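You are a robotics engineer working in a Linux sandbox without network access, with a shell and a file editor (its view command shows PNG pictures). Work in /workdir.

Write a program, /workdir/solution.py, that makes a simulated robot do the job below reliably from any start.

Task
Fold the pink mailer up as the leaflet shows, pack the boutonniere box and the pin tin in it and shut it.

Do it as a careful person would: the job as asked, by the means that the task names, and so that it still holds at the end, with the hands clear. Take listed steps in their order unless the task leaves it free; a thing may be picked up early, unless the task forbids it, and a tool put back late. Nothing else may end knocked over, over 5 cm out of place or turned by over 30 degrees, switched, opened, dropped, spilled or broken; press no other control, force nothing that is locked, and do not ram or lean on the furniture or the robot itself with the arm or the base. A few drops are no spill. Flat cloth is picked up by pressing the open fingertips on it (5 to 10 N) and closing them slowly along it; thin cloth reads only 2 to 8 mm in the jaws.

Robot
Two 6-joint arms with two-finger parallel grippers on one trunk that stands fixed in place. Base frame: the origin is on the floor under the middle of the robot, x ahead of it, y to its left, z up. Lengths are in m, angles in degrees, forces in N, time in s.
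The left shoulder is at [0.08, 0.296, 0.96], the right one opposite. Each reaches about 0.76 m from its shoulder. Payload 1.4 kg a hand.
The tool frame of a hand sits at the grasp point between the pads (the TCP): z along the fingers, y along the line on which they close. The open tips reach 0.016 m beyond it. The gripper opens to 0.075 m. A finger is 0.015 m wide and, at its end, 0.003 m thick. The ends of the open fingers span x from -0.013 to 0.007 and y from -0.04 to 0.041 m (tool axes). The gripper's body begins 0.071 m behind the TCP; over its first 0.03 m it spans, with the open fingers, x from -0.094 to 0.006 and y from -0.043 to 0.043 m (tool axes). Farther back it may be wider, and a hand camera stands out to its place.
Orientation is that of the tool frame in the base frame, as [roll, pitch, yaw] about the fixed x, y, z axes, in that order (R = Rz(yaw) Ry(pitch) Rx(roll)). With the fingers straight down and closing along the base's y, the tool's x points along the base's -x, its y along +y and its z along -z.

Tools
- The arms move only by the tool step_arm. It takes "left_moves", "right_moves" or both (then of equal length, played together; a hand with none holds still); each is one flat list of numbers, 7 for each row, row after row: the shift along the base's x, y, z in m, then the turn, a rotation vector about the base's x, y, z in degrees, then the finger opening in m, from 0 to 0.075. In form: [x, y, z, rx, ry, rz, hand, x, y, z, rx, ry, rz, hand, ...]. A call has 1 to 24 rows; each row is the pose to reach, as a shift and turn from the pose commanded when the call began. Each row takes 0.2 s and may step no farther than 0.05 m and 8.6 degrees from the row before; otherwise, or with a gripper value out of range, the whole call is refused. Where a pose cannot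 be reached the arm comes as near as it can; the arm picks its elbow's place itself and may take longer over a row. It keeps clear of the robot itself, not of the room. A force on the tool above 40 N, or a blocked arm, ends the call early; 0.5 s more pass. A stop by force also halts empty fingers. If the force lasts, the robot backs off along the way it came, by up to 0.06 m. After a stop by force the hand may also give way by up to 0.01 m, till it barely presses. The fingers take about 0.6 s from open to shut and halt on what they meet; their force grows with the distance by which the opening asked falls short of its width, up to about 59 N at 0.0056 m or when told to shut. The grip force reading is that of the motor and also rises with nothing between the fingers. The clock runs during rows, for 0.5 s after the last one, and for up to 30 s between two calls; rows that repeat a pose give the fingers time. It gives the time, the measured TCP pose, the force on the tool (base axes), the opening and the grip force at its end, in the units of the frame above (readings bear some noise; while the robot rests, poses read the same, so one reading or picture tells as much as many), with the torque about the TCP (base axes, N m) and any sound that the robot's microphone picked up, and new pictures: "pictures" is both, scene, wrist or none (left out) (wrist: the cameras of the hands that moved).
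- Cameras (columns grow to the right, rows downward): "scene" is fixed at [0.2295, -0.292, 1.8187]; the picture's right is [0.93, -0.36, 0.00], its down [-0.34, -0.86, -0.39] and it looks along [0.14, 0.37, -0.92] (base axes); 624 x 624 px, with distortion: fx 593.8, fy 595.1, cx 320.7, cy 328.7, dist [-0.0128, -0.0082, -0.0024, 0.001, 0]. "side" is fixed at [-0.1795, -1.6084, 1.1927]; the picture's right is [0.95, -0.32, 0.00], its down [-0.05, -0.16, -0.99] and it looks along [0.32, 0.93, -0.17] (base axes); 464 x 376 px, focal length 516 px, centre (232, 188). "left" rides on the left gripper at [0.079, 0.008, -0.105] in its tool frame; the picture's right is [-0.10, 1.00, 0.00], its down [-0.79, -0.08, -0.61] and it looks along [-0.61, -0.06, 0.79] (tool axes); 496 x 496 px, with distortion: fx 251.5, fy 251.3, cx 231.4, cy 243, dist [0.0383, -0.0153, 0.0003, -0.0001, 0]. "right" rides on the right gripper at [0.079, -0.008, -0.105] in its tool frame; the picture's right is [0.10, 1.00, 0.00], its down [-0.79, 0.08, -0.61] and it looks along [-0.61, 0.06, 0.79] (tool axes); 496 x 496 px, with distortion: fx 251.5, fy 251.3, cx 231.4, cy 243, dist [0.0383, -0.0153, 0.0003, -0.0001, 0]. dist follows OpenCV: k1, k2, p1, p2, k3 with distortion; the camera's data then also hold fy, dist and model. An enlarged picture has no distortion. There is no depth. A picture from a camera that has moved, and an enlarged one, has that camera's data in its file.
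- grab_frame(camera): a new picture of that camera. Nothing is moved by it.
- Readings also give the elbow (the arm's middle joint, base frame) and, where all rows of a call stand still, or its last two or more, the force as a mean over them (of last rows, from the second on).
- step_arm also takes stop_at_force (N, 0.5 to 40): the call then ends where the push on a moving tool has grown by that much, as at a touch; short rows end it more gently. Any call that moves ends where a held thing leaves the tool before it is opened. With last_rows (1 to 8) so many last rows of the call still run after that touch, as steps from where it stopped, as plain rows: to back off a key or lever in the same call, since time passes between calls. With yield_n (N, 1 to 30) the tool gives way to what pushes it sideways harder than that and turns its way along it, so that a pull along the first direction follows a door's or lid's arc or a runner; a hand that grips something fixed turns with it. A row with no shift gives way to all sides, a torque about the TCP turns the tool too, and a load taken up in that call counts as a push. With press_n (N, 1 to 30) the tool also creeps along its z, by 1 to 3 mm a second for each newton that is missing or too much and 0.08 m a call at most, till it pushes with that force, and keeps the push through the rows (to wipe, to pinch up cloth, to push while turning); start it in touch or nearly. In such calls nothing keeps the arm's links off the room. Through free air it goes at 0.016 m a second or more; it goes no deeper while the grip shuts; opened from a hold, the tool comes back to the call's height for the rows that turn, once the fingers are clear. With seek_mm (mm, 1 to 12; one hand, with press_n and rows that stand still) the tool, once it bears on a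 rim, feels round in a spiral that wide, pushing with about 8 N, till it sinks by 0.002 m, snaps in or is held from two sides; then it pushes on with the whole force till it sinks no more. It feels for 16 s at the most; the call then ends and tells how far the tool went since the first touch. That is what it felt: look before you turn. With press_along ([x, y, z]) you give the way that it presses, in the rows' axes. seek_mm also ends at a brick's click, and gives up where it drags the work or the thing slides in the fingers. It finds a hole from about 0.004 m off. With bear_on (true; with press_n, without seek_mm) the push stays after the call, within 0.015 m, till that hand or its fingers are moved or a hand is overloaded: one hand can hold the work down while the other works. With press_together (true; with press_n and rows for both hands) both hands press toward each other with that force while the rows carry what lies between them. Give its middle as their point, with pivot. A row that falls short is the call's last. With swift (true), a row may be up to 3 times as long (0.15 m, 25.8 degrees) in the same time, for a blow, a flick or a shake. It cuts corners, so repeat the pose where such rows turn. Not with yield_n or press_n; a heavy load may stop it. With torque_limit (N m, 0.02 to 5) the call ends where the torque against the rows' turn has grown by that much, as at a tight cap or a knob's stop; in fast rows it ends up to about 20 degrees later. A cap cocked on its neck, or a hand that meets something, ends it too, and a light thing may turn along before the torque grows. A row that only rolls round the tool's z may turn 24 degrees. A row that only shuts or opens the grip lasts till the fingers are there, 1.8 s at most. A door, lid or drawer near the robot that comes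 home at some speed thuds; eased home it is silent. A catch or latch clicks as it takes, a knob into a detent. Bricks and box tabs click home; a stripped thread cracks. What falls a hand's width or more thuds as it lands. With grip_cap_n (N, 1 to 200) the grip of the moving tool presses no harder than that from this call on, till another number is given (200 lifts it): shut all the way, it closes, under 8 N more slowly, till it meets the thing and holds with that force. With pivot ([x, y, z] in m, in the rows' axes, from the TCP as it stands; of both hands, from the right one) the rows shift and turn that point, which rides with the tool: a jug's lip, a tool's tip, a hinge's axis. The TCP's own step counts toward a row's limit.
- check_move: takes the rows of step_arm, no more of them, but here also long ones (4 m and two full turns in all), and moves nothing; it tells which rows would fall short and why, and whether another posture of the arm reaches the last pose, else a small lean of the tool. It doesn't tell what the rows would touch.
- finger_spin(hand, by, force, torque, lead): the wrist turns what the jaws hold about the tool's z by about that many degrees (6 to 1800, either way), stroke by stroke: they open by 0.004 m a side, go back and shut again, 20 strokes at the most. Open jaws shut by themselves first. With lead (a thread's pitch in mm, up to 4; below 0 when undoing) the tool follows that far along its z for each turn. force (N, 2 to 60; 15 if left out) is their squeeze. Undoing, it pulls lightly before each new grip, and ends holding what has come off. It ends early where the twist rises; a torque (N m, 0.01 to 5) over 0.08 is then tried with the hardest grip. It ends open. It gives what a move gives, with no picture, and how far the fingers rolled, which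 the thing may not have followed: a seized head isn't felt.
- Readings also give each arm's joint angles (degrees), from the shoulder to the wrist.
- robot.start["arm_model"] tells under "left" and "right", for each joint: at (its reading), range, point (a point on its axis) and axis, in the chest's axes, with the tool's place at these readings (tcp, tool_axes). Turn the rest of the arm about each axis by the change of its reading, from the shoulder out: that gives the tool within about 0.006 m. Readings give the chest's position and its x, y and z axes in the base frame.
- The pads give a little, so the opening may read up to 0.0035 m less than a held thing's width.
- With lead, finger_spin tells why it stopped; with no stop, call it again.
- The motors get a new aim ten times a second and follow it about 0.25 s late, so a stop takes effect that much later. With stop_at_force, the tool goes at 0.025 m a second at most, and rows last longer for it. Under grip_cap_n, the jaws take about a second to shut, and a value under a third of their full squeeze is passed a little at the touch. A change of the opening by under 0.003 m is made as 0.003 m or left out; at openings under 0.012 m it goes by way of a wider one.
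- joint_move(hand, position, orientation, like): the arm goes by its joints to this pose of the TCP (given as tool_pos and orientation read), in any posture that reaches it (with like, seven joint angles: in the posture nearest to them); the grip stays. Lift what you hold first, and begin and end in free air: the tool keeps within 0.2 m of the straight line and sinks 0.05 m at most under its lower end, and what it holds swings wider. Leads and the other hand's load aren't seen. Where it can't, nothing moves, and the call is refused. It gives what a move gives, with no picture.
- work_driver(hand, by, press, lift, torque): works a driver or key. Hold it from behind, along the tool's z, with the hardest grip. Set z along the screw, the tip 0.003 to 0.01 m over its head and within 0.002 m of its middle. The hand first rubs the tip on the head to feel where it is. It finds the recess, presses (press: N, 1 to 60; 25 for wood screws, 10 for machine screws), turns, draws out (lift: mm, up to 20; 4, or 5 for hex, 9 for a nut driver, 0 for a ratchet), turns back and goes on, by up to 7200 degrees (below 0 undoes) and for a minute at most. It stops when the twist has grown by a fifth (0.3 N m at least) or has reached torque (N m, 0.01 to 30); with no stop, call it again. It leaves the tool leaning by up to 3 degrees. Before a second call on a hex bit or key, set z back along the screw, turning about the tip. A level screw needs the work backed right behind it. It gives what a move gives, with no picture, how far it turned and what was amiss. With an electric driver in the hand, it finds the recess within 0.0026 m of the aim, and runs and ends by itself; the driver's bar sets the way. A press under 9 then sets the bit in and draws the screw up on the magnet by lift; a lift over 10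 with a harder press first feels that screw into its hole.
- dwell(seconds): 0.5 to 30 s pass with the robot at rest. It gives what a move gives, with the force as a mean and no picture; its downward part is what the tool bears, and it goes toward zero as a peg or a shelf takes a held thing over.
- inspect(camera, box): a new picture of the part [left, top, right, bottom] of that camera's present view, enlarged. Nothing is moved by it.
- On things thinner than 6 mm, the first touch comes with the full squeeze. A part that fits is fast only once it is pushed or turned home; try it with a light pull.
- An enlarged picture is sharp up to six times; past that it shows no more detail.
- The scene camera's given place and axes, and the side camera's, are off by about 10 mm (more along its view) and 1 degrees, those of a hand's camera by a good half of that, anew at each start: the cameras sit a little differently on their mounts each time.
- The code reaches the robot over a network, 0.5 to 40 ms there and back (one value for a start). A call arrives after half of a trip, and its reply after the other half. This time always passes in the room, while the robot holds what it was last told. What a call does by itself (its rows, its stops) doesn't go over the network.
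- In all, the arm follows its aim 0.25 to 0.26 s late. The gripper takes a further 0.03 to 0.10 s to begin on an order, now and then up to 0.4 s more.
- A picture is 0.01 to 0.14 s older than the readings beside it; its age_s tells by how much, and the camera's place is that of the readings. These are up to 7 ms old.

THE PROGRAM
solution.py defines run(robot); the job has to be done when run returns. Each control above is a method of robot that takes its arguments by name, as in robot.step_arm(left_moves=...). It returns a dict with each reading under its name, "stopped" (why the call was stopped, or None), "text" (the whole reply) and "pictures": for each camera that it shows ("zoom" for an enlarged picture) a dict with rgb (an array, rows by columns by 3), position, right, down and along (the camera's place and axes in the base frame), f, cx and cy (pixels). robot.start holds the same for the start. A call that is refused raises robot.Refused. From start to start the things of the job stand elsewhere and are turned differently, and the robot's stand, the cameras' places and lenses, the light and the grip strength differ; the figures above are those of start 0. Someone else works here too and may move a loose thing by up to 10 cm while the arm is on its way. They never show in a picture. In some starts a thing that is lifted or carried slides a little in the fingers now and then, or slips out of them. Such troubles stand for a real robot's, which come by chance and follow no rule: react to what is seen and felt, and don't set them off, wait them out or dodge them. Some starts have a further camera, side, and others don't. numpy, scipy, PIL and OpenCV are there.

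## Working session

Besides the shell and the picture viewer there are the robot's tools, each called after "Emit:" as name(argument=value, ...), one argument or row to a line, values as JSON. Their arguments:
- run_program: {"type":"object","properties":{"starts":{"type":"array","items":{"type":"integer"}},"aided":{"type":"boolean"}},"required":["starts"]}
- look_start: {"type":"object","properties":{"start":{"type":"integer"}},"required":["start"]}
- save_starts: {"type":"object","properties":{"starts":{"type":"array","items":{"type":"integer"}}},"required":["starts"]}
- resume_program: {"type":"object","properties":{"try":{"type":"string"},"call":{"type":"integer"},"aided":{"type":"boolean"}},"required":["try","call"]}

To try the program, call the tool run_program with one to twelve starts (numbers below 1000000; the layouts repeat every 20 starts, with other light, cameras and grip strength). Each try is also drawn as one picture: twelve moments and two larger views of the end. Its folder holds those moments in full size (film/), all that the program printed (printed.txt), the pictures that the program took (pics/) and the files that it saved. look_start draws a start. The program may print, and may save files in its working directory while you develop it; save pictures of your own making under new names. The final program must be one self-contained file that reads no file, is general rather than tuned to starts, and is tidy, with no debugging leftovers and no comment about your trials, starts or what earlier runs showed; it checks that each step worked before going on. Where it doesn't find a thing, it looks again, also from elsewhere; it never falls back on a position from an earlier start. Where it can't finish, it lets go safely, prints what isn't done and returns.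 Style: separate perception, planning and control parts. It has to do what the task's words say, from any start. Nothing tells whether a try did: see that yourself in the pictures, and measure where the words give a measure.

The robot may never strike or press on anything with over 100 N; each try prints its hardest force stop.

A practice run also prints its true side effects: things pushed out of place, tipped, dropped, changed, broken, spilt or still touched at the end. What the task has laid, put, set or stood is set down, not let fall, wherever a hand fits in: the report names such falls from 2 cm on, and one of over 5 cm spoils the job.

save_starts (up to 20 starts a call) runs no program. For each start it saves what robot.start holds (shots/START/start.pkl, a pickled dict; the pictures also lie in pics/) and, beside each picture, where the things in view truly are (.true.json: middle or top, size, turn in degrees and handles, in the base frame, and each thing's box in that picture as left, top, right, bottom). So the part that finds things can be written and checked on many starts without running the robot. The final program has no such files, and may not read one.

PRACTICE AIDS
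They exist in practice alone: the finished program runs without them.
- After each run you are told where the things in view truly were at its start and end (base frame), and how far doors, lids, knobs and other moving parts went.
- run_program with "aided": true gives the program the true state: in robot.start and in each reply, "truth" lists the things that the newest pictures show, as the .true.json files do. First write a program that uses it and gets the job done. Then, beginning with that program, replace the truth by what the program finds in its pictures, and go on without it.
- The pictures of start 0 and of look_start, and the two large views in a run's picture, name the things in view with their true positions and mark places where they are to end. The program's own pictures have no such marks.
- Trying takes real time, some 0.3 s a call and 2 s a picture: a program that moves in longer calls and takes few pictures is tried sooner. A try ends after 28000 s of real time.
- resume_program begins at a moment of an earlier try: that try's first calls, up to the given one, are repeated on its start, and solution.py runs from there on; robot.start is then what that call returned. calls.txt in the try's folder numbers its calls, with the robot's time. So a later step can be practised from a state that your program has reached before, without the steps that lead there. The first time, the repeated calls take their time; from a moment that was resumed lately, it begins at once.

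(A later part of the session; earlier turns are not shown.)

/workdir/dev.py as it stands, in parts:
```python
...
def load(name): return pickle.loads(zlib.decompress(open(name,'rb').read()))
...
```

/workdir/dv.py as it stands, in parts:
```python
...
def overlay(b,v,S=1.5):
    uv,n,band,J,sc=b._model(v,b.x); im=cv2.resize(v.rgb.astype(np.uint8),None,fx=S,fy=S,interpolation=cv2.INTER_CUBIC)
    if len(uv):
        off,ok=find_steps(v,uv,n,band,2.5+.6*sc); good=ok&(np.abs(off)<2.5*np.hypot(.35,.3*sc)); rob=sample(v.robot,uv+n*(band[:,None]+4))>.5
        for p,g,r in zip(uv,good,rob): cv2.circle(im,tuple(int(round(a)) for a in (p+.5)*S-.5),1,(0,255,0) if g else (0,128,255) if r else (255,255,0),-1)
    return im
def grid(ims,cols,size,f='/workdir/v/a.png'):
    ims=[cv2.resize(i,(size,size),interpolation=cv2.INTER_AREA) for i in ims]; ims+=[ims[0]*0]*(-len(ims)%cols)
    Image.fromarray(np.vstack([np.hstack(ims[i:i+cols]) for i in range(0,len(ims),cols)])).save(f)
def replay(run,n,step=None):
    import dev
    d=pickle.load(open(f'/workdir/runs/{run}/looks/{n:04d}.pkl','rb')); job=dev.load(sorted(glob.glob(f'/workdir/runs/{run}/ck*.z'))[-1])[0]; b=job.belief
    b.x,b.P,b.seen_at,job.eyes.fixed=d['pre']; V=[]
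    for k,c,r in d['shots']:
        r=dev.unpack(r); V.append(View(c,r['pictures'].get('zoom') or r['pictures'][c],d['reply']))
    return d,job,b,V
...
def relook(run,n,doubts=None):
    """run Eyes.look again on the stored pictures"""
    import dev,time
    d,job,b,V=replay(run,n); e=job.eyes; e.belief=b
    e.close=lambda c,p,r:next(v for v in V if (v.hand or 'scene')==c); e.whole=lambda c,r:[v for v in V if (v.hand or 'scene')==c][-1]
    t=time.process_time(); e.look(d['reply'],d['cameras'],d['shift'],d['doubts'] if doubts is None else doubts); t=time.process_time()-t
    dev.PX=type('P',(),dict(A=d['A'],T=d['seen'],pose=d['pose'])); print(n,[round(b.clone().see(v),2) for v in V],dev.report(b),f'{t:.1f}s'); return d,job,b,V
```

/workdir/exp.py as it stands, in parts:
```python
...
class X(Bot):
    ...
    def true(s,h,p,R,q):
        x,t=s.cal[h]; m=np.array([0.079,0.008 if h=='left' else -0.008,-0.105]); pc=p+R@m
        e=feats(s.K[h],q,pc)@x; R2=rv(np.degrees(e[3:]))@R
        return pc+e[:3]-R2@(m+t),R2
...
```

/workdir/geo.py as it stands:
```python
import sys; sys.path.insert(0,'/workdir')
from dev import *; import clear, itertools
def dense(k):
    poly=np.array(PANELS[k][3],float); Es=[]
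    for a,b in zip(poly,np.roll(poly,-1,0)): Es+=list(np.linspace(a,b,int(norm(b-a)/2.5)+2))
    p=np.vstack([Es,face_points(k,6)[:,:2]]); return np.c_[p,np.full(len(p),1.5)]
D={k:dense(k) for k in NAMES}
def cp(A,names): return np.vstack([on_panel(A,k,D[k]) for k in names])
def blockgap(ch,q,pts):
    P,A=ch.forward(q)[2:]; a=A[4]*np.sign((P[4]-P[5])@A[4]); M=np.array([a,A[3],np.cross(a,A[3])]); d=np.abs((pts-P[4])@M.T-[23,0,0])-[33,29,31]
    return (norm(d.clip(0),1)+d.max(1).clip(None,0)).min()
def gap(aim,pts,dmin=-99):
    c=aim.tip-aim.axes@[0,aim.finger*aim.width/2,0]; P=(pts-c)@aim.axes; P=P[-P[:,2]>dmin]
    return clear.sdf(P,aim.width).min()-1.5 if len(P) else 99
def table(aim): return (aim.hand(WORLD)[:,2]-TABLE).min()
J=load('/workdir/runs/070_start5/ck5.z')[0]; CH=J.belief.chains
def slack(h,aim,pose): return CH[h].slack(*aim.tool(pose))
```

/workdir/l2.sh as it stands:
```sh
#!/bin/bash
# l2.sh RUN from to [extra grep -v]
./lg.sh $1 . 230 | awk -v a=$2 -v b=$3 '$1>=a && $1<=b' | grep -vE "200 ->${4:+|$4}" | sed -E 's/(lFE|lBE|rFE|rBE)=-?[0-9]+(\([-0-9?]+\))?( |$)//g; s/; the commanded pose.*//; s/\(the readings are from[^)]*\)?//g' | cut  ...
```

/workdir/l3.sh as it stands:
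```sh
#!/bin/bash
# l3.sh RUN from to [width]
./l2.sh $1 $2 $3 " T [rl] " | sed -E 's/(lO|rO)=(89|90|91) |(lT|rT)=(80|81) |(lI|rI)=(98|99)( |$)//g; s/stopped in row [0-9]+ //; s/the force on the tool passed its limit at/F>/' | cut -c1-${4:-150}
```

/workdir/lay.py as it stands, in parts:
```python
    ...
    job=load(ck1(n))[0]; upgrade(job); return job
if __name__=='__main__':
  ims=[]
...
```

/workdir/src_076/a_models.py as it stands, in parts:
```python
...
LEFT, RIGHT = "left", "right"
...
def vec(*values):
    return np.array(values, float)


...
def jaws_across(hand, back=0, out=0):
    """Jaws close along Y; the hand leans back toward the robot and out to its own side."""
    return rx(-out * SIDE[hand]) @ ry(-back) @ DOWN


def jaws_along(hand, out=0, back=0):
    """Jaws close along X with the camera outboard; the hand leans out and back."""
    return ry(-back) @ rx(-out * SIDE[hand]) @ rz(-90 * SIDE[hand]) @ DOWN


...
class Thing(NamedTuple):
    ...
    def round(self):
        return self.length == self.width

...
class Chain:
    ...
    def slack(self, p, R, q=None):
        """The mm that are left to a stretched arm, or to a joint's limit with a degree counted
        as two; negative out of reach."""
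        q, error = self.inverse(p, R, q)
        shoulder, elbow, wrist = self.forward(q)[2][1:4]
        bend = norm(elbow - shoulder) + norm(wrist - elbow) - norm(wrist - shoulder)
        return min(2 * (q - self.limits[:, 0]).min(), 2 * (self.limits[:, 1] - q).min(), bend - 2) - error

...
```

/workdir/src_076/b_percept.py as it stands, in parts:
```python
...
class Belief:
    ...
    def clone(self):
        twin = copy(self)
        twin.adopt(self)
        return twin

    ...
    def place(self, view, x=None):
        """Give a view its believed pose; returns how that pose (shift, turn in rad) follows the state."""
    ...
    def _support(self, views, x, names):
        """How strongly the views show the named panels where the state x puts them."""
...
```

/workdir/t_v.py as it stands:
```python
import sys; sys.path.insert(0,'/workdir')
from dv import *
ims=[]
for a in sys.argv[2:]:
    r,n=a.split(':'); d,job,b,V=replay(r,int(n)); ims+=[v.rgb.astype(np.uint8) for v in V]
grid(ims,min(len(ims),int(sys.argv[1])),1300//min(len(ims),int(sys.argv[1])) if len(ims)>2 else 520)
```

```bash
cd /workdir; cat > t_r.py <<'EOF'
from geo import *
h=RIGHT
def far(axes,z,w,y=-230):
    x=450
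    while slack(h,Aim(vec(x+5,y,z),axes,w),WORLD)>0: x+=5
    return x,int(table(Aim(vec(x,y,z),axes,w)))
for nm,ax,w in [('ac35',jaws_across(h,35),75),('ac40',jaws_across(h,40),32),('ac45',jaws_across(h,45),75),('al45',jaws_along(h,45),0),('al55',jaws_along(h,55),0),('al60',jaws_along(h,60),0),('al65',jaws_along(h,65),0),('al70',jaws_along(h,70),0)]:
    print(nm,[far(ax,z,w) for z in (12,60,100,175)])
EOF
python3 t_r.py; sed -n '/^def hand_points/,/^class /p' src/a_models.py | head -60; python3 - <<'EOF'
import json,glob
for n in range(20):
    T=json.load(open(glob.glob(f'/workdir/shots/{n}/pics/*scene*.true.json')[0]))
    T=T if isinstance(T,list) else T.get('things',T)
    print(n,[(t['name'][:3],[round(c*1000) for c in t['centre'][:2]]) for t in T if t['name'] in('boutonniere box','pin tin')],end='; ')
EOF
```

```text
ac35 [(700, 8), (695, 56), (685, 96), (665, 171)]
ac40 [(720, 8), (715, 56), (710, 96), (690, 171)]
ac45 [(740, 7), (735, 55), (730, 95), (715, 170)]
al45 [(585, 7), (585, 55), (575, 95), (545, 170)]
al55 [(580, -6), (575, 41), (570, 81), (535, 156)]
al60 [(570, -19), (570, 28), (565, 68), (520, 143)]
al65 [(565, -33), (560, 14), (550, 54), (500, 129)]
al70 [(450, -46), (450, 1), (450, 41), (450, 116)]
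def hand_points(width):
    """Points on the gripper, its camera and the wrist, in tool axes from between the tips."""
    points = []
    for d in (0, 8, 16, 28, 40, 49, 58, 70):
        flare = np.interp(d, [0, 40, 58], [6, 46, 94])
        y = width / 2 + np.interp(d, [0, 28, 70], [2, 7, 25])
        points += [(x, s * y, -d) for x in np.linspace(-flare, 6, int(flare / 15) + 2) for s in (1, -1)]
    points += [(x, y, -d) for d in (80, 105) for x in (-94, -60, -27, 6) for y in (-42, 0, 42)]
    points += [(-44 + 36 * np.cos(a), 36 * np.sin(a), -d)
               for d in range(130, 261, 32) for a in np.arange(6) * np.pi / 3]
    points += [(x, y, -d) for x in (65, 105) for y in (-20, 20) for d in (118, 152)]
    return np.array(points, float)


class Chain:
0 [('bou', [572, -164]), ('pin', [299, 377])]; 1 [('bou', [647, -196]), ('pin', [509, 418])]; 2 [('bou', [458, -185]), ('pin', [448, 316])]; 3 [('bou', [467, -245]), ('pin', [489, 353])]; 4 [('bou', [391, -160]), ('pin', [576, 253])]; 5 [('bou', [494, -122]), ('pin', [287, 394])]; 6 [('bou', [515, -135]), ('pin', [477, 454])]; 7 [('bou', [369, -146]), ('pin', [532, 373])]; 8 [('bou', [446, -294]), ('pin', [502, 304])]; 9 [('bou', [432, -177]), ('pin', [280, 375])]; 10 [('bou', [242, -270]), ('pin', [494, 301])]; 11 [('bou', [460, -260]), ('pin', [546, 275])]; 12 [('bou', [515, -144]), ('pin', [456, 414])]; 13 [('bou', [489, -340]), ('pin', [590, 391])]; 14 [('bou', [590, -98]), ('pin', [621, 407])]; 15 [('bou', [512, -202]), ('pin', [408, 294])]; 16 [('bou', [492, -272]), ('pin', [476, 327])]; 17 [('bou', [454, -172]), ('pin', [478, 308])]; 18 [('bou', [492, -182]), ('pin', [246, 363])]; 19 [('bou', [550, -200]), ('pin', [375, 327])]; 
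```

```bash
cd /workdir; for r in runs/07[36]_start*; do echo -n "$(basename $r): "; grep -E "find (position>park>pick|pack>pick|survey)" $r/log.txt | sed -E 's/.*find ([a-z]+)[^ ]* (...) .* true \[ *([-0-9.]+) +([-0-9.]+).*/\1 \2 \3 \4/; s/\.[0-9]*//g' | awk '{k=$2; if(!(k in a)||($3-x[k])^2+($4-y[k])^2>60){a[k]=a[k] " " substr($1,1,2) "(" $3 "," $4 ")"; x[k]=$3;y[k]=$4}} END{print "box" a["bou"], "| tin" a["pin"]}'; done
```

```text
073_start20: box su(572,-164) | tin su(299,377)
073_start21: box su(647,-196) po(584,-208) pa(564,-238) | tin su(509,418)
073_start22: box su(458,-185) | tin su(448,316)
073_start25: box su(494,-122) | tin su(287,394)
073_start27: box su(369,-146) pa(556,-195) | tin su(532,373)
073_start28: box su(446,-294) pa(562,-256) | tin su(502,304) pa(560,304)
073_start32: box su(515,-144) po(435,-132) | tin su(456,414)
073_start37: box su(388,-235) pa(565,-245) | tin su(478,308) pa(563,301)
073_start38: box su(492,-182) po(443,-227) pa(573,-230) | tin su(246,363) pa(548,327)
073_start39: box su(550,-200) | tin su(375,327)
076_start20: box su(572,-164) pa(566,-247) | tin su(299,377)
076_start21: box su(647,-196) po(582,-208) pa(537,-175) | tin su(509,418)
076_start23: box su(467,-245) pa(564,-254) | tin su(489,353) pa(439,151)
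076_start24: box su(391,-160) pa(558,-242) | tin su(576,253) pa(589,304)
076_start25: box su(494,-122) pa(645,-237) | tin su(287,394)
076_start26: box su(515,-135) | tin su(477,454)
076_start29: box su(432,-177) pa(568,-237) | tin su(280,375)
076_start30: box su(242,-270) pa(571,-329) | tin su(494,301) pa(549,227)
076_start31: box su(460,-260) pa(574,-239) | tin su(546,275) pa(647,244)
076_start33: box su(489,-340) pa(572,-283) | tin su(590,391)
076_start35: box su(512,-202) pa(567,-238) | tin su(408,294) pa(544,319)
076_start39: box su(550,-200) po(707,-230) | tin su(375,327)
```

```bash
cd /workdir; echo == 20; ./l3.sh 076_start20 985 1270 140 | cut -c1-140 | head -60
```

```text
== 20
989 look wings sr [87,66] [436 1 -4] d[-11 10 1] F=89 B=90 lW=91 rW=93(0?!)
993 ===== 12 tuck in and shut the lid
996 look shut>holding>approach l [81] [436 -0 -4] d[-11 8 1] F=89 B=90 lW=91 rW=93
1007 touch shut>holding l [-5 87 69] tip [-6 85 68] F [-1,2,6]
1016 look shut>holding>approach r [93] [436 1 -4] d[-11 10 1] F=89 B=90 lW=90 rW=93
1027 touch shut>holding r [-5 -87 69] tip [-6 -86 69] F [0,-2,6]
1029 NOTE (row 5: joint 4 at its end (1 is at the shoulder); 0 m and 1 degrees) shut>crease_tuck
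1036 look shut>crease_tuck l [65] [435 0 -3] d[-11 9 1] F=89 B=90 lW=90 rW=93
1041 jaws shut>crease_tuck l 0 30 -> 0 
1045 look shut sl [86,2] [436 0 -4] d[-11 10 1] F=89 B=90 lW=90 rW=93
1048 look shut>crease_tuck l [55] [437 0 -4] d[-10 7 2] F=89 B=90 lW=90 rW=93
1054 jaws shut>crease_tuck l 0 30 -> 2 
1061 look shut sl [89,84] [438 3 -5] d[-11 10 1] F=89 B=90 K=52 lW=91 rW=93
1062 NOTE (row 8: the arm can't take that pose from this posture; 0 m and 4 degrees) shut>swing
1063 NOTE (row 2: joint 4 at its end (1 is at the shoulder); 0 m and 2 degrees) shut>swing
1064 BACK OFF ('left',) shut short
1065 NOTE (left hand): F> 40 N 
1072 NOTE (left hand): F> 40 N 
1073 NOTE (left hand): F> 40 N 
1077 look shut>check_swing sl [21,17] [86,58] [22,16] [26,12] [84,58] [424 0 -2] d[-11 11 1] F=89 B=90 L=7(6) K=92(53!) lW=91 rW=92
1104 follow shut>swing l aim [-49 -5 68] tip [-53 1 58] lead [5 -6 11] F [0,-0,2]
1112 follow shut>swing l aim [-26 -5 70] tip [-23 -6 74] lead [1 -5 2] F [-0,4,10]
1118 look shut>check_swing sl [11,16] [10,17] [74,41] [55,43] [61,45] [450 -5 -0] d[-13 11 1] F=89 B=90 L=58(54) K=32(43!) lW=106(90!) 
1143 follow shut>swing l aim [-49 -5 68] tip [-55 0 57] lead [6 -5 11] F [-0,0,1]
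1151 follow shut>swing l aim [-26 -5 70] tip [-31 -1 67] lead [5 -3 4] F [-1,0,3]
1157 look shut>check_swing sl [11,7] [6,11] [77,46] [79,43] [84,28] [489 -8 1] d[-12 12 1] F=89 B=90 L=81(54!) K=89(53!) lW=106(90!) r
1161 look shut>press>approach l [8] [40,63] [48,11] [46,21] [47,29] [491 -13 6] d[-18 7 7] F=89 B=90 L=67 K=67(53!) lW=106(90!) rW=90(
1172 look shut>check_swing sl [34,18] [72,41] [80,39] [69,42] [77,45] [505 -9 1] d[-12 12 1] F=89(91) B=90 L=58(54) K=39(42) lW=102(90!) rI=
1175 look shut>press>approach l [77] [504 -10 1] d[-13 11 1] F=89(91) B=90 L=57(54) K=40(42) lW=101(90!) rW=90(92)
1186 look shut>check_swing sl [64,44] [83,49] [70,40] [83,46] [80,44] [507 -12 2] d[-12 12 1] F=89(91) B=90 L=62(55!) K=97(42!) lW=102(90!) 
1189 look shut>press>approach l [32] [507 -12 2] d[-12 13 1] F=89(91) B=90 L=62(55!) K=97(42!) lW=102(90!) rW=90(92)
1200 look shut>check_swing sl [62,45] [78,48] [73,45] [80,50] [75,47] [509 -12 2] d[-11 12 1] F=89(91) B=90 L=60(55) K=95(42!) lW=103(90!) r
1200 UNFINISHED the lid is not quite shut
```

```bash
cd /workdir; echo == 33; ./l3.sh 076_start33 1105 1470 140 | cut -c1-140 | head -40
```

```text
== 33
1106 look wings sr [98,72] [437 -1 -2] d[0 7 0] F=89 B=90 lW=91 rW=92(-1?!)
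1110 ===== 12 tuck in and shut the lid
1113 look shut>holding>approach l [79] [436 -2 -2] d[0 6 0] F=89 B=90 lW=91(90) rW=92
1121 touch shut>holding l [-5 87 69] tip [-6 85 69] F [-1,3,6]
1130 look shut>holding>approach r [87] [436 -1 -1] d[-0 8 1] F=89 B=90 lW=91 rW=92
1143 touch shut>holding r [-5 -87 69] tip [-4 -85 69] F [0,0,6]
1145 NOTE (row 5: joint 4 at its end (1 is at the shoulder); 0 m and 1 degrees) shut>crease_tuck
1148 look shut>crease_tuck l [47] [436 -2 -1] d[-0 7 1] F=89 B=90 lW=91 rW=92
1154 jaws shut>crease_tuck l 0 30 -> 2 
1161 look shut sl [75,59] [437 -2 -2] d[0 7 0] F=89 B=90 K=74(53!) lW=91 rW=92
1171 NOTE (left hand): the held thing left the tool
1187 NOTE (left hand): the held thing left the tool
1190 follow shut>swing l aim [-49 -5 68] tip [-62 0 51] lead [9 -2 9] F [-4,-0,0]
1198 follow shut>swing l aim [-26 -5 70] tip [-25 -5 71] lead [1 -5 5] F [-0,4,9]
1204 look shut>check_swing sl [43,50] [97,56] [98,47] [97,56] [97,47] [437 -2 -2] d[-0 8 0] F=89 B=90 L=60(55) K=102(-21!) lW=91 rT=80(95!) 
1218 NOTE (left hand): the held thing left the tool
1230 follow shut>swing l aim [-49 -5 68] tip [-53 -2 64] lead [7 -5 10] F [-6,5,10]
1238 follow shut>swing l aim [-26 -5 70] tip [-20 -12 77] lead [-3 2 -5] F [-1,1,10]
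1244 look shut>check_swing sl [46,34] [98,37] [98,40] [98,36] [98,46] [441 -7 -3] d[-0 8 0] F=89 B=90 L=59(57) K=97(-21!) lW=111(90!) rT=80(
1267 NOTE (left hand): the held thing left the tool
1273 follow shut>swing l aim [-49 -5 68] tip [-47 -1 70] lead [4 -9 9] F [-7,7,13]
1281 follow shut>swing l aim [-26 -5 70] tip [-16 -14 85] lead [-4 3 -6] F [-4,7,22]
1287 look shut>check_swing sl [22,69] [89,63] [68,72] [89,63] [68,73] [448 -14 -1] d[0 8 0] F=89 B=90 L=79 K=53(-20!) lW=111(90!) rT=80(95!)
1290 look shut>press>approach l [57] [448 -14 -1] d[0 7 0] F=89 B=90 L=78 K=53(-20!) lW=111(90!) rT=80(95!) rI=99(84!) rW=92(119!)
1301 look shut>check_swing sl [42,71] [87,62] [70,70] [86,61] [72,70] [448 -14 -1] d[0 8 1] F=89 B=90 L=82 K=46(-20!) lW=111(90!) rT=80(95!)
1304 look shut>press>approach l [53] [448 -14 -1] d[1 8 1] F=89 B=90 L=82 K=46(-20!) lW=111(90!) rT=80(95!) rI=99(84!) rW=92(134!)
1315 look shut>check_swing sl [43,69] [87,60] [68,67] [89,59] [72,67] [447 -15 -0] d[0 8 0] F=89 B=90 L=83 K=44(-20!) lW=111(90!) rT=80(95!)
1318 look shut>press>approach l [52] [447 -15 -0] d[0 8 1] F=89 B=90 L=82 K=45(-20!) lW=111(90!) rT=80(95!) rI=99(84!) rW=92(146!)
1329 look shut>check_swing sl [43,65] [87,63] [68,65] [88,63] [72,65] [447 -15 -0] d[0 8 1] F=89 B=90 L=83 K=44(-20!) lW=111(90!) rT=80(95!)
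1329 UNFINISHED the lid is not quite shut
```

```bash
cd /workdir; for s in 23 24 25 29 30 31 35; do echo -n "$s: "; ./l3.sh 076_start$s $(grep "===== 12" runs/076_start$s/log.txt | sed -E 's/^\[([0-9]+).*/\1/') 2000 200 | grep -vE "touch|holding>|=====|END" | sed -E 's/\[[-0-9]+ [-0-9]+ [-0-9]+\] d\[[^]]*\] F=[^ ]* B=[^ ]*//; s/(look|follow) shut>?//; s/^[0-9]+ //; s/aim \[[^]]*\] tip//; s/lead \[[^]]*\]//; s/[lr]W=9[0-9] ?//g; s/NOTE \(row [0-9]+: //; s/at its end.*//; s/NOTE \(left hand\): the held thing left the tool/LEFT/; s/ +/ /g' | tr '\n' '|' | cut -c1-620; echo; done; python3 t_v.py 4 076_start33:1161 076_start20:1077
```

```text
23: joint 4 |crease_tuck l [84] |jaws shut>crease_tuck l 0 30 -> 2 | sl [94,81] K=52 |joint 4 |swing l [-49 -2 67] F [-1,0,3]|swing l [-25 -5 71] F [0,0,2]|check_swing sl [76,64] L=92 K=85(89) | slr [79,66,67] L=92 K=85(89?) |

24: crease_tuck l [74] |jaws shut>crease_tuck l 0 30 -> 2 | sl [87,87] K=52 |the arm can't take that pose from this posture; 0 m and 2 degrees) shut>swing|swing l [-50 -2 66] F [0,-1,3]|swing l [-26 -4 70] F [0,0,3]|check_swing sl [74,45] [78,50] [77,48] [76,51] [76,45] L=89(91) K=94(89) | slr [79,54,64] L=88(91?) K=94(89?) |

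25: crease_tuck l [71] L=2 |jaws shut>crease_tuck l 0 30 -> 2 | sl [85,98] K=53 |swing l [-50 -2 65] F [-1,-0,3]|swing l [-26 -4 70] F [-0,1,2]|check_swing sl [79,56] L=89(91) K=87(89) | slr [79,61,50] L=88(91?) K=87 |

29: joint 4 |crease_tuck l [95] (91) |jaws shut>crease_tuck l 0 30 -> 2 | sl [88,95] K=52 |joint 4 |swing l [-50 -2 65] F [-2,0,4]|swing l [-25 -4 71] F [-0,-0,3]|check_swing sl [78,67] L=89(91) K=86(89) | slr [79,68,65] L=88(91?) K=86(89?) |

30: crease_tuck l [96] L=4 K=-3(-1) |jaws shut>crease_tuck l 0 30 -> 2 | sl [94,80] L=4(2) K=52 (92) |swing l [-49 -2 66] F [-0,0,3]|swing l [-27 -3 70] F [0,0,3]|check_swing sl [80,51] L=88(91) K=86(89) (92) | slr [82,64,65] L=89(91?) K=86(89?) (92) |

31: joint 4 |crease_tuck l [63] |jaws shut>crease_tuck l 0 30 -> 2 | sl [92,90] K=51 |the arm can't take that pose from this posture; 0 m and 5 degrees) shut>swing|joint 4 |swing l [-62 1 60] F [-0,-1,2]|swing l [-40 3 66] F [-1,5,14]|check_swing sl [77,71] L=89(92) K=86(88) | slr [76,71,60] L=89(92?) K=86(88?) |

35: joint 4 |crease_tuck l [69] K=-3(-1) |jaws shut>crease_tuck l 0 30 -> 2 | sl [89,84] K=51 |joint 4 |swing l [-50 -2 65] F [-1,-0,3]|swing l [-25 -5 71] F [0,0,2]|check_swing sl [71,60] [82,63] [82,57] [80,59] [89,59] L=88(90) K=88(90) rW| slr [80,57,68] L=90 K=86(90?) |
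```

View /workdir/v/a.png

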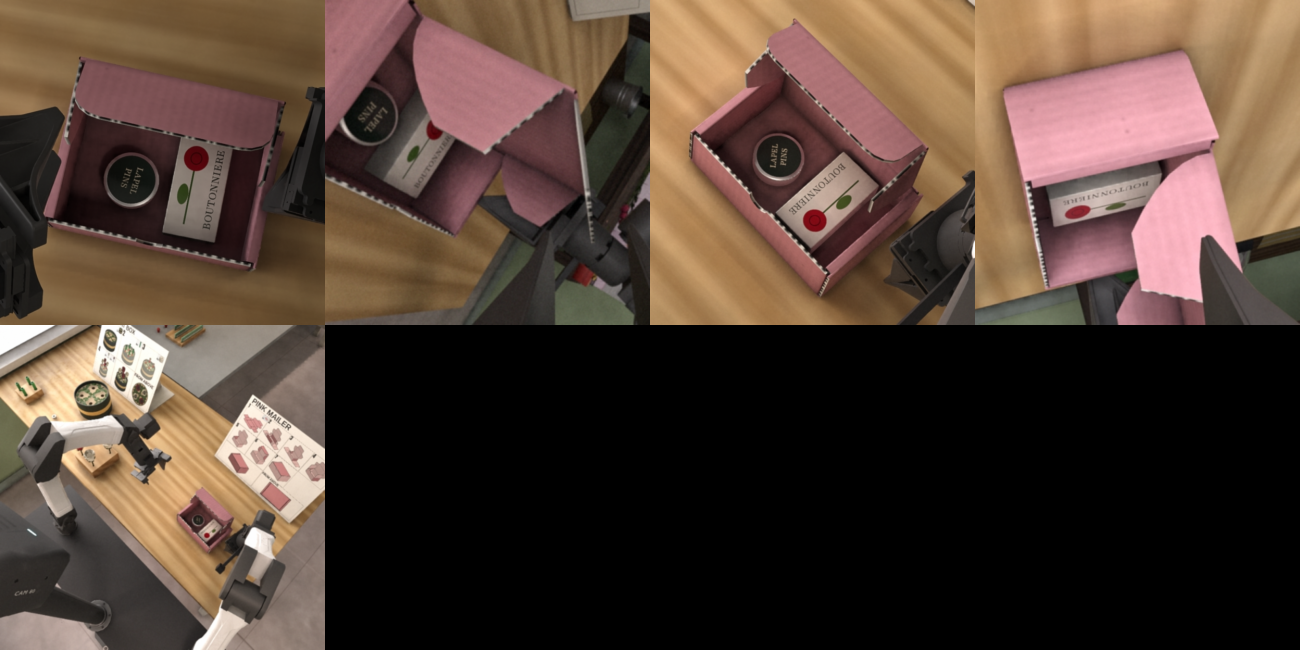

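```bash
cd /workdir; grep -n "^class \|^def " src/b_percept.py | tr '\n' ' '; echo; sed -n '/^class Outline/,/^def thing_points/p' src/b_percept.py | head -330; sed -n '/^class Eyes/,$p' src/b_percept.py
```

```text
8:def read_arm(reply, hand): 15:def sample(image, uv): 22:class View: 95:class Outline: 191:def find_steps(view, uv, normals, band, reach): 211:def find_fingertip(view, uv, radius=20, zoom=4): 227:class Belief: 480:def find_thing(view, thing, middle, span, floor=0.0): 514:def fit_thing(view, thing, pose, floor): 533:class Room: 599:class Mishap(Exception): 603:class Lost(Mishap): 607:class Eyes: 
class Outline:
    """Sample points on the card's cut edges and folds, and which of them a camera sees."""

    SPACING = 4.5

    def __init__(self):
        rows, self.bounds = [], []
        for index, (name, (parent, _, _, corners)) in enumerate(PANELS.items()):
            a = np.array(corners, float)
            b = np.roll(a, -1, 0)
            out = (b - a)[:, ::-1] * [1, -1] / norm(b - a, 1)[:, None]
            out *= np.sign(((a - a.mean(0)) * out).sum(1))[:, None]
            self.bounds.append((out, (a * out).sum(1)))
            children = [k for k in HINGES if PANELS[k][0] == name]
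            for p, q, n in zip(a, b, out):
                fold = parent is not None and self._along(name, p, q)
                if any(self._along(k, p, q) for k in children):
                    continue
                count = int((norm(q - p) - 3) / self.SPACING)
                for u in (np.arange(count) + 1) / (count + 1):
                    point = p + (q - p) * u
                    if not self._irregular(name, point):
                        rows.append((*point, CARD / 2, *n, 0, index, fold))
        rows = np.array(rows, float)
        self.points, self.out = rows[:, :3], rows[:, 3:6]
        self.panel, self.fold = rows[:, 6].astype(int), rows[:, 7] > 0
        self.parent = np.array([NAMES.index(PANELS[k][0] or "base") for k in NAMES])[self.panel]
        self.moved_by = np.array([[h in lineage(k) for h in HINGES] for k in NAMES])

    @staticmethod
    def _along(hinge, p, q):
        return all(abs((c - PIVOT[hinge][:2]) @ PANELS[hinge][2]) < 0.1 for c in (p, q))

    @staticmethod
    def _irregular(name, point):
        """The thumb notch and the tabs, which the convex outlines leave out."""
        x, y = np.abs(point)
        return (name == "F" and x > 120 and y < 14) or (name[-1] == "I" and y > 222 and 17 < x < 43)

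    def _hits(self, frames, eye, points, skip, margin):
        """For each ray from the eye through a point: the nearest panel hit, as a part of the way."""
        nearest = np.full(len(points), np.inf)
        for index, ((R, t), (normals, offsets)) in enumerate(zip(frames, self.bounds)):
            start, rays = (eye - t) @ R, (points - eye) @ R
            for z in (0.0, CARD):
                part = (z - start[2]) / np.where(np.abs(rays[:, 2]) < 1e-6, 1e-6, rays[:, 2])
                flat = start[:2] + part[:, None] * rays[:, :2]
                inside = (flat @ normals.T < offsets + margin).all(1) & (part > 0)
                inside &= (skip != index).all(0)
                nearest = np.where(inside, np.minimum(nearest, part), nearest)
        return nearest

    def edges(self, frames, view, panels=None):
        """Where the picture should step from pink to not pink: points, pixels, the way of the
        step, the width of the cut edge beyond it in pixels, and each point's panel."""
        pick = np.ones(len(self.panel), bool) if panels is None else np.isin(self.panel, panels)
        panel, parent, fold = self.panel[pick], self.parent[pick], self.fold[pick]
        Rs, ts = (np.array(part) for part in zip(*frames))
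        mid = np.einsum("nij,nj->ni", Rs[panel], self.points[pick]) + ts[panel]
        out, up = np.einsum("nij,nj->ni", Rs[panel], self.out[pick]), Rs[panel, :, 2]
        to_eye = view.position - mid
        distance = norm(to_eye, 1)
        scale = view.focal[0] / distance
        across = np.cross(np.cross(out, up), to_eye)
        across /= norm(across, 1)[:, None] + 1e-9
        face, cut = (up * to_eye).sum(1), (out * to_eye).sum(1)
        across *= np.sign((across * out).sum(1) + 1e-9)[:, None]
        band = CARD * np.abs((across * up).sum(1)) * scale * (cut > 0) * ~fold
        face_seen = np.abs((across * out).sum(1)) * scale > 0.06
        half = np.sign(face)[:, None] * up * CARD / 2
        rounds = fold & (face * (Rs[parent, :, 2] * to_eye).sum(1) < 0)

        near = np.where(fold[:, None], mid + across * CARD / 2, mid + half)
        far = mid - half
        skip = np.array([panel, np.where(fold, parent, panel)])
        hidden = self._hits(frames, view.position, near, skip, 1.5) < 1 - 5 / distance
        beyond = np.where((band > 0)[:, None], far, near) + across * (1.5 / scale)[:, None]
        backed = self._hits(frames, view.position, beyond, skip, 0.0)
        hidden |= backed < 1 - 5 / distance
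        backed = np.isfinite(backed)
        first = ~hidden & face_seen & (~fold | rounds) & ((band > 1.2) | ~backed)
        second = ~hidden & (band > 1.8) & backed

        points = np.vstack([near[first], far[second]])
        ways = np.vstack([across[first], -across[second]])
        along = np.cross(out, up)
        uv = view.project(points)
        tangent = view.project(points + np.vstack([along[first], along[second]])) - uv
        normals = tangent[:, ::-1] * [1, -1] / (norm(tangent, 1)[:, None] + 1e-9)
        normals *= np.sign(((view.project(points + ways) - uv) * normals).sum(1))[:, None]
        keep = view.holds(uv) & (view.local(points)[:, 2] > 40)
        keep &= norm(tangent, 1) > 0.25 * np.r_[scale[first], scale[second]]
        found = points, uv, normals, np.r_[band[first], band[second]], np.r_[panel[first], panel[second]]
        return [part[keep] for part in found]


def find_steps(view, uv, normals, band, reach):
    """Search along each normal for a step from pink; gives offsets and whether one was found."""
    offsets = np.arange(-np.ceil(reach.max()) - 3, np.ceil(reach.max()) + 3.1, 0.5)
    line = uv[:, None] + normals[:, None] * offsets[None, :, None]
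    pink, magenta = sample(view.pink, line), sample(view.magenta, line)
    offsets, line = offsets[6:-6], line[:, 6:-6]
    inner = (pink[:, :-12] + pink[:, 2:-10] + pink[:, 4:-8]) / 3
    outer = np.minimum(pink[:, 8:-4], pink[:, 10:-2])
    slope = (magenta[:, 5:-7] - magenta[:, 7:-5]) / (np.abs(magenta[:, 2:-10]) + 12)
    past = line + normals[:, None] * (band[:, None, None] + 4)
    valid = (inner > 0.6) & (outer < 0.6) & (sample(view.robot, past) < 0.5) & view.holds(line)
    ratio = offsets[None] / reach[:, None]
    score = np.where(valid & (np.abs(ratio) <= 1), (inner - outer) * slope.clip(0, 0.8) * (1 - 0.5 * ratio ** 2), 0)
    best = score.argmax(1).clip(1, len(offsets) - 2)
    rows = np.arange(len(best))
    a, b, c = (slope[rows, best + i] for i in (-1, 0, 1))
    fine = np.where(2 * b > a + c, 0.25 * (c - a) / np.maximum(2 * b - a - c, 1e-6), 0).clip(-0.5, 0.5)
    return offsets[best] + fine, score[rows, best] > 0.06


def find_fingertip(view, uv, radius=20, zoom=4):
    """The top of the dark finger near a pixel, if it stands out from what is behind it."""
    u, v = np.round(uv).astype(int)
    patch = cv2.resize(view.light[v - radius:v + 2 * radius, u - radius:u + radius], None,
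                       fx=zoom, fy=zoom, interpolation=cv2.INTER_CUBIC)
    dark, bright = np.percentile(patch[-10 * zoom:], 15), np.median(patch[:zoom * radius])
    labels = cv2.connectedComponents((patch < (dark + bright) / 2).astype(np.uint8))[1]
    if bright < 1.4 * dark or not labels[-1].any():
        return None
    rows, columns = np.nonzero(labels == np.bincount(labels[-1][labels[-1] > 0]).argmax())
    if rows.min() == 0:
        return None
    column = columns[rows < rows.min() + 2 * zoom].mean()
    return vec(u - radius + (column + 0.5) / zoom - 0.5, v - radius + rows.min() / zoom - 0.5)


class Belief:
    """Iterated Kalman filter over the mailer's pose and hinges, the scene camera's pose and,
    for each arm, its camera mount, joint offsets, sag, footing and a local remainder."""

    POSE, HINGE, SCENE = slice(0, 3), slice(3, 19), slice(19, 25)
    ARM = {LEFT: 25, RIGHT: 55}
    LOCAL = vec(0.7, 0.7, 0.7, 0.18, 0.18, 0.18)

    def __init__(self, chains):
        self.chains, self.outline, self.faces = chains, Outline(), [face_points(k) for k in NAMES]
        arm = np.r_[[4] * 3, [0.6] * 3, [1.7] * 6, [0.3, 0.3, 0.3, 0.6, 0.6, 0.6], [3] * 3, [0.4] * 3, self.LOCAL]
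        spread = np.r_[50, 50, 20, [0.05] * 16, [10] * 3, [0.8] * 3, arm, arm]
        self.x, self.P = np.zeros(len(spread)), np.diag(spread ** 2)
        self.seen_at = {hand: chain.rest for hand, chain in chains.items()}

    def clone(self):
        twin = copy(self)
        twin.adopt(self)
        return twin

    def adopt(self, other):
        self.x, self.P, self.seen_at = other.x.copy(), other.P.copy(), dict(other.seen_at)

    # ---- what is believed

    @property
    def angles(self):
        return dict(zip(HINGES, self.x[self.HINGE]))

    @property
    def pose(self):
        return self.x[self.POSE].copy()

    def frames(self, x):
        angles, heading, origin = dict(zip(HINGES, x[self.HINGE])), rz(x[2]), vec(x[0], x[1], TABLE)
        return [(heading @ R, origin + heading @ t) for R, t in (panel_frame(angles, k) for k in NAMES)]

    def _parts(self, hand, x):
        return x[self.ARM[hand]:self.ARM[hand] + 30].reshape(5, 6)

    def _nearness(self, hand, q):
        return np.exp(-norm(q - self.seen_at[hand]) / 40)

    def true_tool(self, hand, q, p, R, x=None):
        """Where the tool really is when the motors read q, p and R."""
        chain = self.chains[hand]
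        _, offsets, sag, footing, local = self._parts(hand, self.x if x is None else x)
        p, R = chain.shifted(q, offsets + sag * chain.weight(q), p, R)
        local = local * self._nearness(hand, q)
        lean = rotation(footing[3:])
        p = chain.points[0] + lean @ (p - chain.points[0]) + footing[:3] + local[:3]
        return p, rotation(local[3:]) @ lean @ R

    def command(self, hand, goal, goal_axes, q=None, rounds=3):
        """What the motors must read for the tool to be truly at a pose: joint angles, TCP and axes."""
        p, R = goal, goal_axes
        for _ in range(rounds):
            q = self.chains[hand].inverse(p, R, q)[0]
            true, true_axes = self.true_tool(hand, q, p, R)
            p, R = p + goal - true, goal_axes @ true_axes.T @ R
        return q, p, R

    def place(self, view, x=None):
        """Give a view its believed pose; returns how that pose (shift, turn in rad) follows the state."""
        x = self.x if x is None else x
        position, axes = view.given
        G, radian = np.zeros((6, len(x))), np.pi / 180
        if view.hand is None:
            view.position, view.axes = position + x[self.SCENE][:3], rotation(x[self.SCENE][3:]) @ axes
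            G[:, self.SCENE] = np.diag([1, 1, 1, radian, radian, radian])
            return G
        q, p, R = view.arm
        chain, mount = self.chains[view.hand], self._parts(view.hand, x)[0]
        tool, tool_axes = self.true_tool(view.hand, q, p, R, x)
        view.position = tool + tool_axes @ (R.T @ (position - p) + mount[:3])
        view.axes = tool_axes @ rotation(mount[3:]) @ R.T @ axes

        def turns(about, spin):
            return np.vstack([np.cross(spin, view.position - about).T, spin.T]) * radian

        def shifts(ways):
            return np.vstack([ways, np.zeros((3, 3))])

        joints = turns(*chain.forward(q)[2:])
        G[:, self.ARM[view.hand]:self.ARM[view.hand] + 30] = np.hstack([
            shifts(tool_axes), turns(view.position, tool_axes.T), joints, joints * chain.weight(q),
            shifts(np.eye(3)), turns(chain.points[0], np.eye(3)), shifts(np.eye(3)), turns(tool, np.eye(3))])
        return G

    # ---- what the robot's own actions are expected to change

    def _reset(self, index, value, spread):
        self.P[index, :] = self.P[:, index] = 0
        self.x[index], self.P[index, index] = value, spread ** 2

    def expect(self, hinge, angle, spread):
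        self._reset(3 + HINGES.index(hinge), angle, spread)

    def expect_pose(self, pose, shift, turn):
        for index, (value, spread) in enumerate(zip(pose, (shift, shift, turn))):
            self._reset(index, value, spread)

    def loosen(self, shift=0.0, turn=0.0, **hinges):
        self.P[self.POSE, self.POSE] += np.diag([shift ** 2, shift ** 2, turn ** 2])
        for hinge, spread in hinges.items():
            index = 3 + HINGES.index(hinge)
            self.P[index, index] += spread ** 2

    def spread(self, hinge):
        index = 3 + HINGES.index(hinge)
        return np.sqrt(self.P[index, index])

    def _renew_local(self, view, loaded, keep):
        part = slice(self.ARM[view.hand] + 24, self.ARM[view.hand] + 30)
        self.x[part] *= keep
        self.P[part, :] *= keep
        self.P[:, part] *= keep
        self.P[part, part] += np.diag((self.LOCAL * (4 if loaded else 1)) ** 2) * (1 - keep ** 2)
        self.seen_at[view.hand] = view.arm[0]

    # ---- measurements

    def _model(self, view, x, panels=None):
        """The expected edges in a view and their Jacobian."""
        G, frames = self.place(view, x), self.frames(x)
        points, uv, normals, band, panel = self.outline.edges(frames, view, panels)
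        pull = view.pull(points, normals)
        J = -np.hstack([pull, np.cross(points - view.position, pull)]) @ G
        J[:, :2] += pull[:, :2]
        J[:, 2] += np.radians(np.cross(points - [x[0], x[1], 0], pull)[:, 2])
        for i, (hinge, (R, t)) in enumerate(zip(HINGES, frames[1:])):
            lever = np.cross(points - R @ PIVOT[hinge] - t, pull) @ (R @ AXIS[hinge])
            J[:, 3 + i] += np.radians(lever) * self.outline.moved_by[panel, i]
        return uv, normals, band, J, norm(pull, 1)

    def see(self, view, loaded=False, panels=None):
        """Fit the card's edges in a view. Returns the share of the expected edges that was
        found; a fit that finds too few is dropped."""
        if view.hand:
            self._renew_local(view, loaded, 0.0 if loaded else 0.9 * self._nearness(view.hand, view.arm[0]))
        information, x, P = np.linalg.inv(self.P), self.x.copy(), self.P
        share, widest = 0.0, None
        for step in range(8):
            uv, normals, band, J, scale = self._model(view, x, panels)
            if len(uv) < 12:
                share = 0.0
                break
            doubt = np.sqrt(np.einsum("ni,ij,nj->n", J, self.P, J)).clip(0, 20)
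            reach = np.maximum(2.6 * doubt * 0.6 ** step, 2.5 + 0.6 * scale)
            widest = reach.max() / (2.5 + 0.6 * scale.max())
            offsets, found = find_steps(view, uv, normals, band, reach)
            noise, dx = np.hypot(0.35, 0.3 * scale), np.zeros(len(x))
            for tighten in (1, 0.6, 0.35, 0.2):
                tolerance = np.maximum(reach * tighten * 0.6, 1.3 * noise)
                weight = found / (1 + ((offsets - J @ dx) / tolerance) ** 2) ** 2
                weight /= 8 * np.maximum(noise, tolerance / 3) ** 2
                P = np.linalg.inv(information + J.T @ (J * weight[:, None]))
                dx = P @ (J.T @ (weight * offsets) - information @ (x - self.x))
            x += dx
            good = found & (np.abs(offsets - J @ dx) < 2.5 * noise)
            free = sample(view.robot, uv + normals * (band[:, None] + 4)) < 0.5
            share = good.sum() / max((free | good).sum(), 20)
            if widest <= 1 and np.abs(J @ dx).max() < 1.5:
                break
        if share > 0.4:
            self.x, self.P = x, (P + P.T) / 2
        self.place(view)
        if loaded:
            self._renew_local(view, False, 0.0)
        return share

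    def _support(self, views, x, names):
        """How strongly the views show the named panels where the state x puts them."""
        frames, panels, support = self.frames(x), [NAMES.index(k) for k in names], 0.0
        faces = np.vstack([self.faces[i] @ frames[i][0].T + frames[i][1] for i in panels])
        for view in views:
            points, uv, normals, band, _ = self.outline.edges(frames, view, panels)
            if len(uv):
                reach = 1.5 + 2.2 * norm(view.pull(points, normals), 1)
                offsets, found = find_steps(view, uv, normals, band, reach)
                free = sample(view.robot, uv + normals * (band[:, None] + 4)) < 0.5
                support += (found * (1 - 0.6 * (offsets / reach) ** 2)).sum() - 0.3 * (free & ~found).sum()
            uv = view.project(faces)
            uv = uv[view.holds(uv)]
            if len(uv):
                support -= 1.5 * (sample(view.pink, uv) + sample(view.robot, uv) < 0.35).sum()
        return support

    def update(self, views, doubtful):
        """Take in views of the mailer. Each doubtful hinge is first tried at all the angles
        that it may have, so that the fit starts near the right one. Returns the views' shares."""
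        if doubtful:
            trial = self.clone()
            firm = [i for i, k in enumerate(NAMES) if not set(lineage(k)) & set(doubtful)]
            for view in views:
                trial.see(view, panels=firm)
            for view in views:
                trial.place(view)
class Eyes:
    """Takes pictures and hands them to the belief."""

    def __init__(self, robot, belief):
        self.robot, self.belief, self.fixed = robot, belief, {"L"}
        self.lenses = {name: View(name, robot.start["pictures"][name], robot.start) for name in ("scene", *SIDE)}

    def whole(self, camera, reply):
        """A new picture; reply holds the latest readings."""
        view = View(camera, self.robot.grab_frame(camera=camera)["pictures"][camera], reply)
        self.belief.place(view)
        return view

    def close(self, camera, points, reply):
        """A picture that is enlarged round some points, as far as that gains anything."""
        lens = self.lenses[camera].carried(reply)
        self.belief.place(lens)
        uv, size = lens.project(points).clip(0, lens.size), lens.size.min()
        half = max(np.ptp(uv, axis=0).max() * 0.55 + 14, size / 10)
        if half > 0.4 * size:
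            return self.whole(camera, reply)
        u, v = ((uv.min(0) + uv.max(0)) / 2).clip(half, lens.size - half)
        box = [int(u - half), int(v - half), int(u + half), int(v + half)]
        view = View(camera, self.robot.inspect(camera=camera, box=box)["pictures"]["zoom"], reply)
        self.belief.place(view)
        return view

    def look(self, reply, cameras, shift, doubts):
        """Bring the belief up to date. shift: how far the mailer may have slid; doubts: for
        hinges that were worked, the angle expected and the lowest and highest possible.
        Returns the views."""
        belief, angles = self.belief, self.belief.angles
        loose = [k for k in HINGES if k not in self.fixed and any(abs(angles[j]) > 4 for j in lineage(k))]
        belief.loosen(shift, shift / 2, **dict.fromkeys(loose, 0.5 + min(shift, 2) / 2))
        for hinge, (angle, low, high) in doubts.items():
            belief.expect(hinge, angle, (high - low) / 8)
        ranges, prior = {k: doubt[1:] for k, doubt in doubts.items()}, belief.clone()
        views = [self.close(camera, card_points(belief.pose, belief.angles), reply) for camera in cameras]
        if belief.update(views, ranges)[0] < (0.3 if views[0].hand else 0.75):
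            self.rethink(prior, [self.whole("scene", reply), *(view for view in views if view.hand)], ranges, loose)
        for view in views:
            belief.place(view)
        return views

    def rethink(self, prior, views, ranges, loose):
        """The pictures fit badly. Seek the mailer afresh, and try its hinges over wider ranges:
        first those of the walls and the lid, then those of the flaps."""
        def fitted(start, doubtful):
            rival = start.clone()
            rival.update(views, doubtful)
            return rival

        def merit(rival):
            shares = [rival.clone().see(view) for view in views]
            return (shares[0] + np.mean(shares)) / 2 + 0.05 * (rival is self.belief)

        def widened(hinges):
            low, high = ({k: pick(prior.angles[k] + reach, *ranges.get(k, [prior.angles[k]])) for k in hinges}
                         for pick, reach in ((min, -44), (max, 30)))
            return {k: (low[k], min(high[k], 130)) for k in hinges}

        moved, doubted = prior.clone(), {*loose, *ranges}
        for turns in (np.arange(-45, 46, 5), np.arange(-6, 7, 2)):
            moved.expect_pose(moved.search(views[0], moved.pose[2] + turns)[0], 10, 4)
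        prior.loosen(5, 3)
        walls = doubted & {"B", "L", "F", "lO", "rO"}
        best = max(self.belief, fitted(prior, widened(walls)), fitted(moved, ranges), fitted(moved, widened(walls)),
                   key=merit)
        best = max(best, fitted(best, widened(doubted - walls - {"lT", "rT"})), key=merit)
        if merit(best) < 0.45:
            self.belief.adopt(prior)
            raise Lost("the mailer is not where it should be")
        self.belief.adopt(best)
```

```bash
cd /workdir; sed -n '/    def update(self, views, doubtful)/,/^def find_thing/p' src/b_percept.py | sed -n 11,70p; sed -n '/^def shut_path/,/^def grasp/p' src/c_plan.py | tail -32; tail -8 dv.py
```

```text
            for hinge in sorted(doubtful, key=HINGES.index):
                index, (low, high) = 3 + HINGES.index(hinge), doubtful[hinge]
                names = [k for k in NAMES if [h for h in lineage(k) if h in doubtful][-1:] == [hinge]]
                angles, scores = np.arange(low, high + 1, 2.0), []
                for trial.x[index] in angles:
                    surprise = abs(trial.x[index] - self.x[index]) / self.spread(hinge)
                    scores.append(trial._support(views, trial.x, names) - 1.5 * min(surprise, 4))
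                trial.x[index] = angles[np.argmax(scores)]
                self.expect(hinge, trial.x[index], 3)
        return [self.see(view) for view in views]

    def see_fingertips(self, views):
        """Tie a hand's camera to its fingers, from views with the jaws open."""
        hand, errors = views[0].hand, []
        for view in views:
            self.place(view)
            tool, axes = self.true_tool(hand, *view.arm)
            tips = tool + np.array([(6, s * (view.width / 2 + 1.2), TIP) for s in (-1, 1)]) @ axes.T
            expected = view.project(tips)
            found = [find_fingertip(view, uv) for uv in expected]
            errors.append([np.full(2, np.nan) if f is None else f - e for f, e in zip(found, expected)])
        errors = np.array(errors).reshape(len(views), 4)
        if np.isnan(errors).all(0).any():
            return False
        tips = tips.repeat(2, 0)
        pull = view.pull(tips, np.tile(np.eye(2), (2, 1)))
        J = np.zeros((4, len(self.x)))
        J[:, self.ARM[hand]:self.ARM[hand] + 6] = -np.hstack(
            [pull @ axes, np.radians(np.cross(tips - view.position, pull)) @ axes])
        gain = self.P @ J.T @ np.linalg.inv(J @ self.P @ J.T + 0.35 ** 2 * np.eye(4))
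        self.x, self.P = self.x + gain @ np.nanmedian(errors, 0), self.P - gain @ J @ self.P
        return True

    def search(self, view, turns):
        """Find the mailer anywhere on the table by its silhouette, at the headings given.
        Returns its pose and how much of the silhouette is pink."""
        self.place(view)
        cell, half = 4.0, 85
        xs, ys = np.arange(-200, 1100, cell), np.arange(-650, 800, cell)
        evidence = view.from_above(view.pink - view.wood, xs, ys)
        best = (-np.inf, None)
        for heading in turns:
            x = self.x.copy()
            x[2] = heading
            shape = np.zeros((2 * half + 1, 2 * half + 1), np.float32)
            for (R, t), panel in zip(self.frames(x), PANELS.values()):
                corners = view.cast(np.array([(*c, CARD) for c in panel[3]]) @ R.T + t)
                cells = ((corners - x[:2]) / cell + half)[:, ::-1]
                cv2.fillConvexPoly(shape, np.round(cells * 16).astype(np.int32), 1.0, shift=4)
            _, score, _, (j, i) = cv2.minMaxLoc(cv2.matchTemplate(evidence, shape, cv2.TM_CCORR))
            if score / shape.sum() > best[0]:
                best = (score / shape.sum(), vec(xs[i + half], ys[j + half], heading))
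        return best[1], best[0]


def find_thing(view, thing, middle, span, floor=0.0):
    def path(u):
        swing, fold, gap, front, rear = blend(stages, u)
        now = {"B": 90.5, "L": swing, "K": fold}
        tip = on_panel(now, "K", [269.8, -5 * SIDE[hand], 0])
        span = on_panel(now, "L", [203.8, 0, -gap]) - tip
        back = np.clip(np.degrees(np.arctan2(span[2], span[0])), -8, 46)
        axes, normal = jaws_along(hand, 45, back), outside(now, "L")
        width = min(OPEN, span @ normal / (vec(cos(back), 0, sin(back)) @ normal))
        return Aim(tip + 4.2 * vec(-sin(back), 0, cos(back)), axes, width, near_finger(axes),
                   tuple(-outside(now, "K") * front - normal * rear))
    return path


def lid_home_path(hand, width):
    """The rear finger takes the lid on down while the other swings clear of the front wall."""
    def path(a):
        now = {"B": 90.5, "L": a}
        axes, normal = jaws_along(hand, 45, np.interp(a, [70, 78], [46, 4])), outside(now, "L")
        return Aim(on_panel(now, "L", [203.8, -5 * SIDE[hand], 0]) + normal * 3, axes,
                   np.interp(a, [70, 78], [width, 54]), -near_finger(axes), tuple(-normal * 5))
    return path


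# ---- Room for the hands, and where things are to lie


def thing_points(thing, pose):
    rim = thing.rim()[0]
    return to_world(pose, np.vstack([rim, rim + thing.height * UP]))


def grasp(thing, place, yaw, back):
    return t
def relook(run,n,doubts=None):
    """run Eyes.look again on the stored pictures"""
    import dev,time
    d,job,b,V=replay(run,n); e=job.eyes; e.belief=b
    e.close=lambda c,p,r:next(v for v in V if (v.hand or 'scene')==c); e.whole=lambda c,r:[v for v in V if (v.hand or 'scene')==c][-1]
    t=time.process_time(); e.look(d['reply'],d['cameras'],d['shift'],d['doubts'] if doubts is None else doubts); t=time.process_time()-t
    dev.PX=type('P',(),dict(A=d['A'],T=d['seen'],pose=d['pose'])); print(n,[round(b.clone().see(v),2) for v in V],dev.report(b),f'{t:.1f}s'); return d,job,b,V
```

```bash
cd /workdir; cat > t_k.py <<'EOF'
from dv import *
import dev
def prof(run,n,hinge,names,angles,fix={}):
    d,job,b,V=replay(run,n); b.x,b.P=d['post']; b=b.clone()
    for k,a in d['A'].items():
        if k in ('L','K','lW','rW'): b.x[3+HINGES.index(k)]=a
    for v in V: b.place(v)
    print(run,n,{k:round(d['A'][k]) for k in ('L','K')},d['doubts'].get(hinge))
    for v in V[:2]:
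        out=[]
        for a in angles:
            x=b.x.copy(); x[3+HINGES.index(hinge)]=a; out.append(int(b._support([v],x,names)))
        print('  ',v.hand,out)
    return b,V
if __name__=='__main__':
    A=list(range(44,80,3)); print('   ',A)
    b,V=prof('076_start33',1161,'K',['K'],A)
    ims=[overlay(b,v) for v in V]
    for r,n in (('076_start20',1061),): prof(r,n,'K',['K'],A)
    d,job,b,V=relook('076_start33',1161); ims+=[overlay(b,v) for v in V]
    grid(ims,2,600)
EOF
python3 t_k.py
```

```text
    [44, 47, 50, 53, 56, 59, 62, 65, 68, 71, 74, 77]
076_start33 1161 {'L': 0, 'K': 53} (53, -6, 76)
   None [13, 15, 37, 61, 57, 29, 16, 16, 16, 15, 15, 15]
   left [-50, -51, -55, -79, -80, -47, -50, -31, -30, -32, -33, -34]
076_start20 1061 {'L': -1, 'K': 53} (53, -6, 76)
   None [11, 14, 45, 82, 68, 19, 15, 15, 14, 14, 11, 12]
   left [-47, -38, -42, -60, -81, -60, -50, -44, -37, -35, -35, -36]
1161 [np.float64(0.75), np.float64(0.59)] [437.3  -2.6  -2.1] d[0.2 7.4 0.9] F=89 B=90 K=74(53!) lFE=90 lBE=90 lO=90 lT=80 lI=99 lW=91 rFE=90 rBE=90 rO=90 rT=80 rI=99 rW=92 0.7s
```

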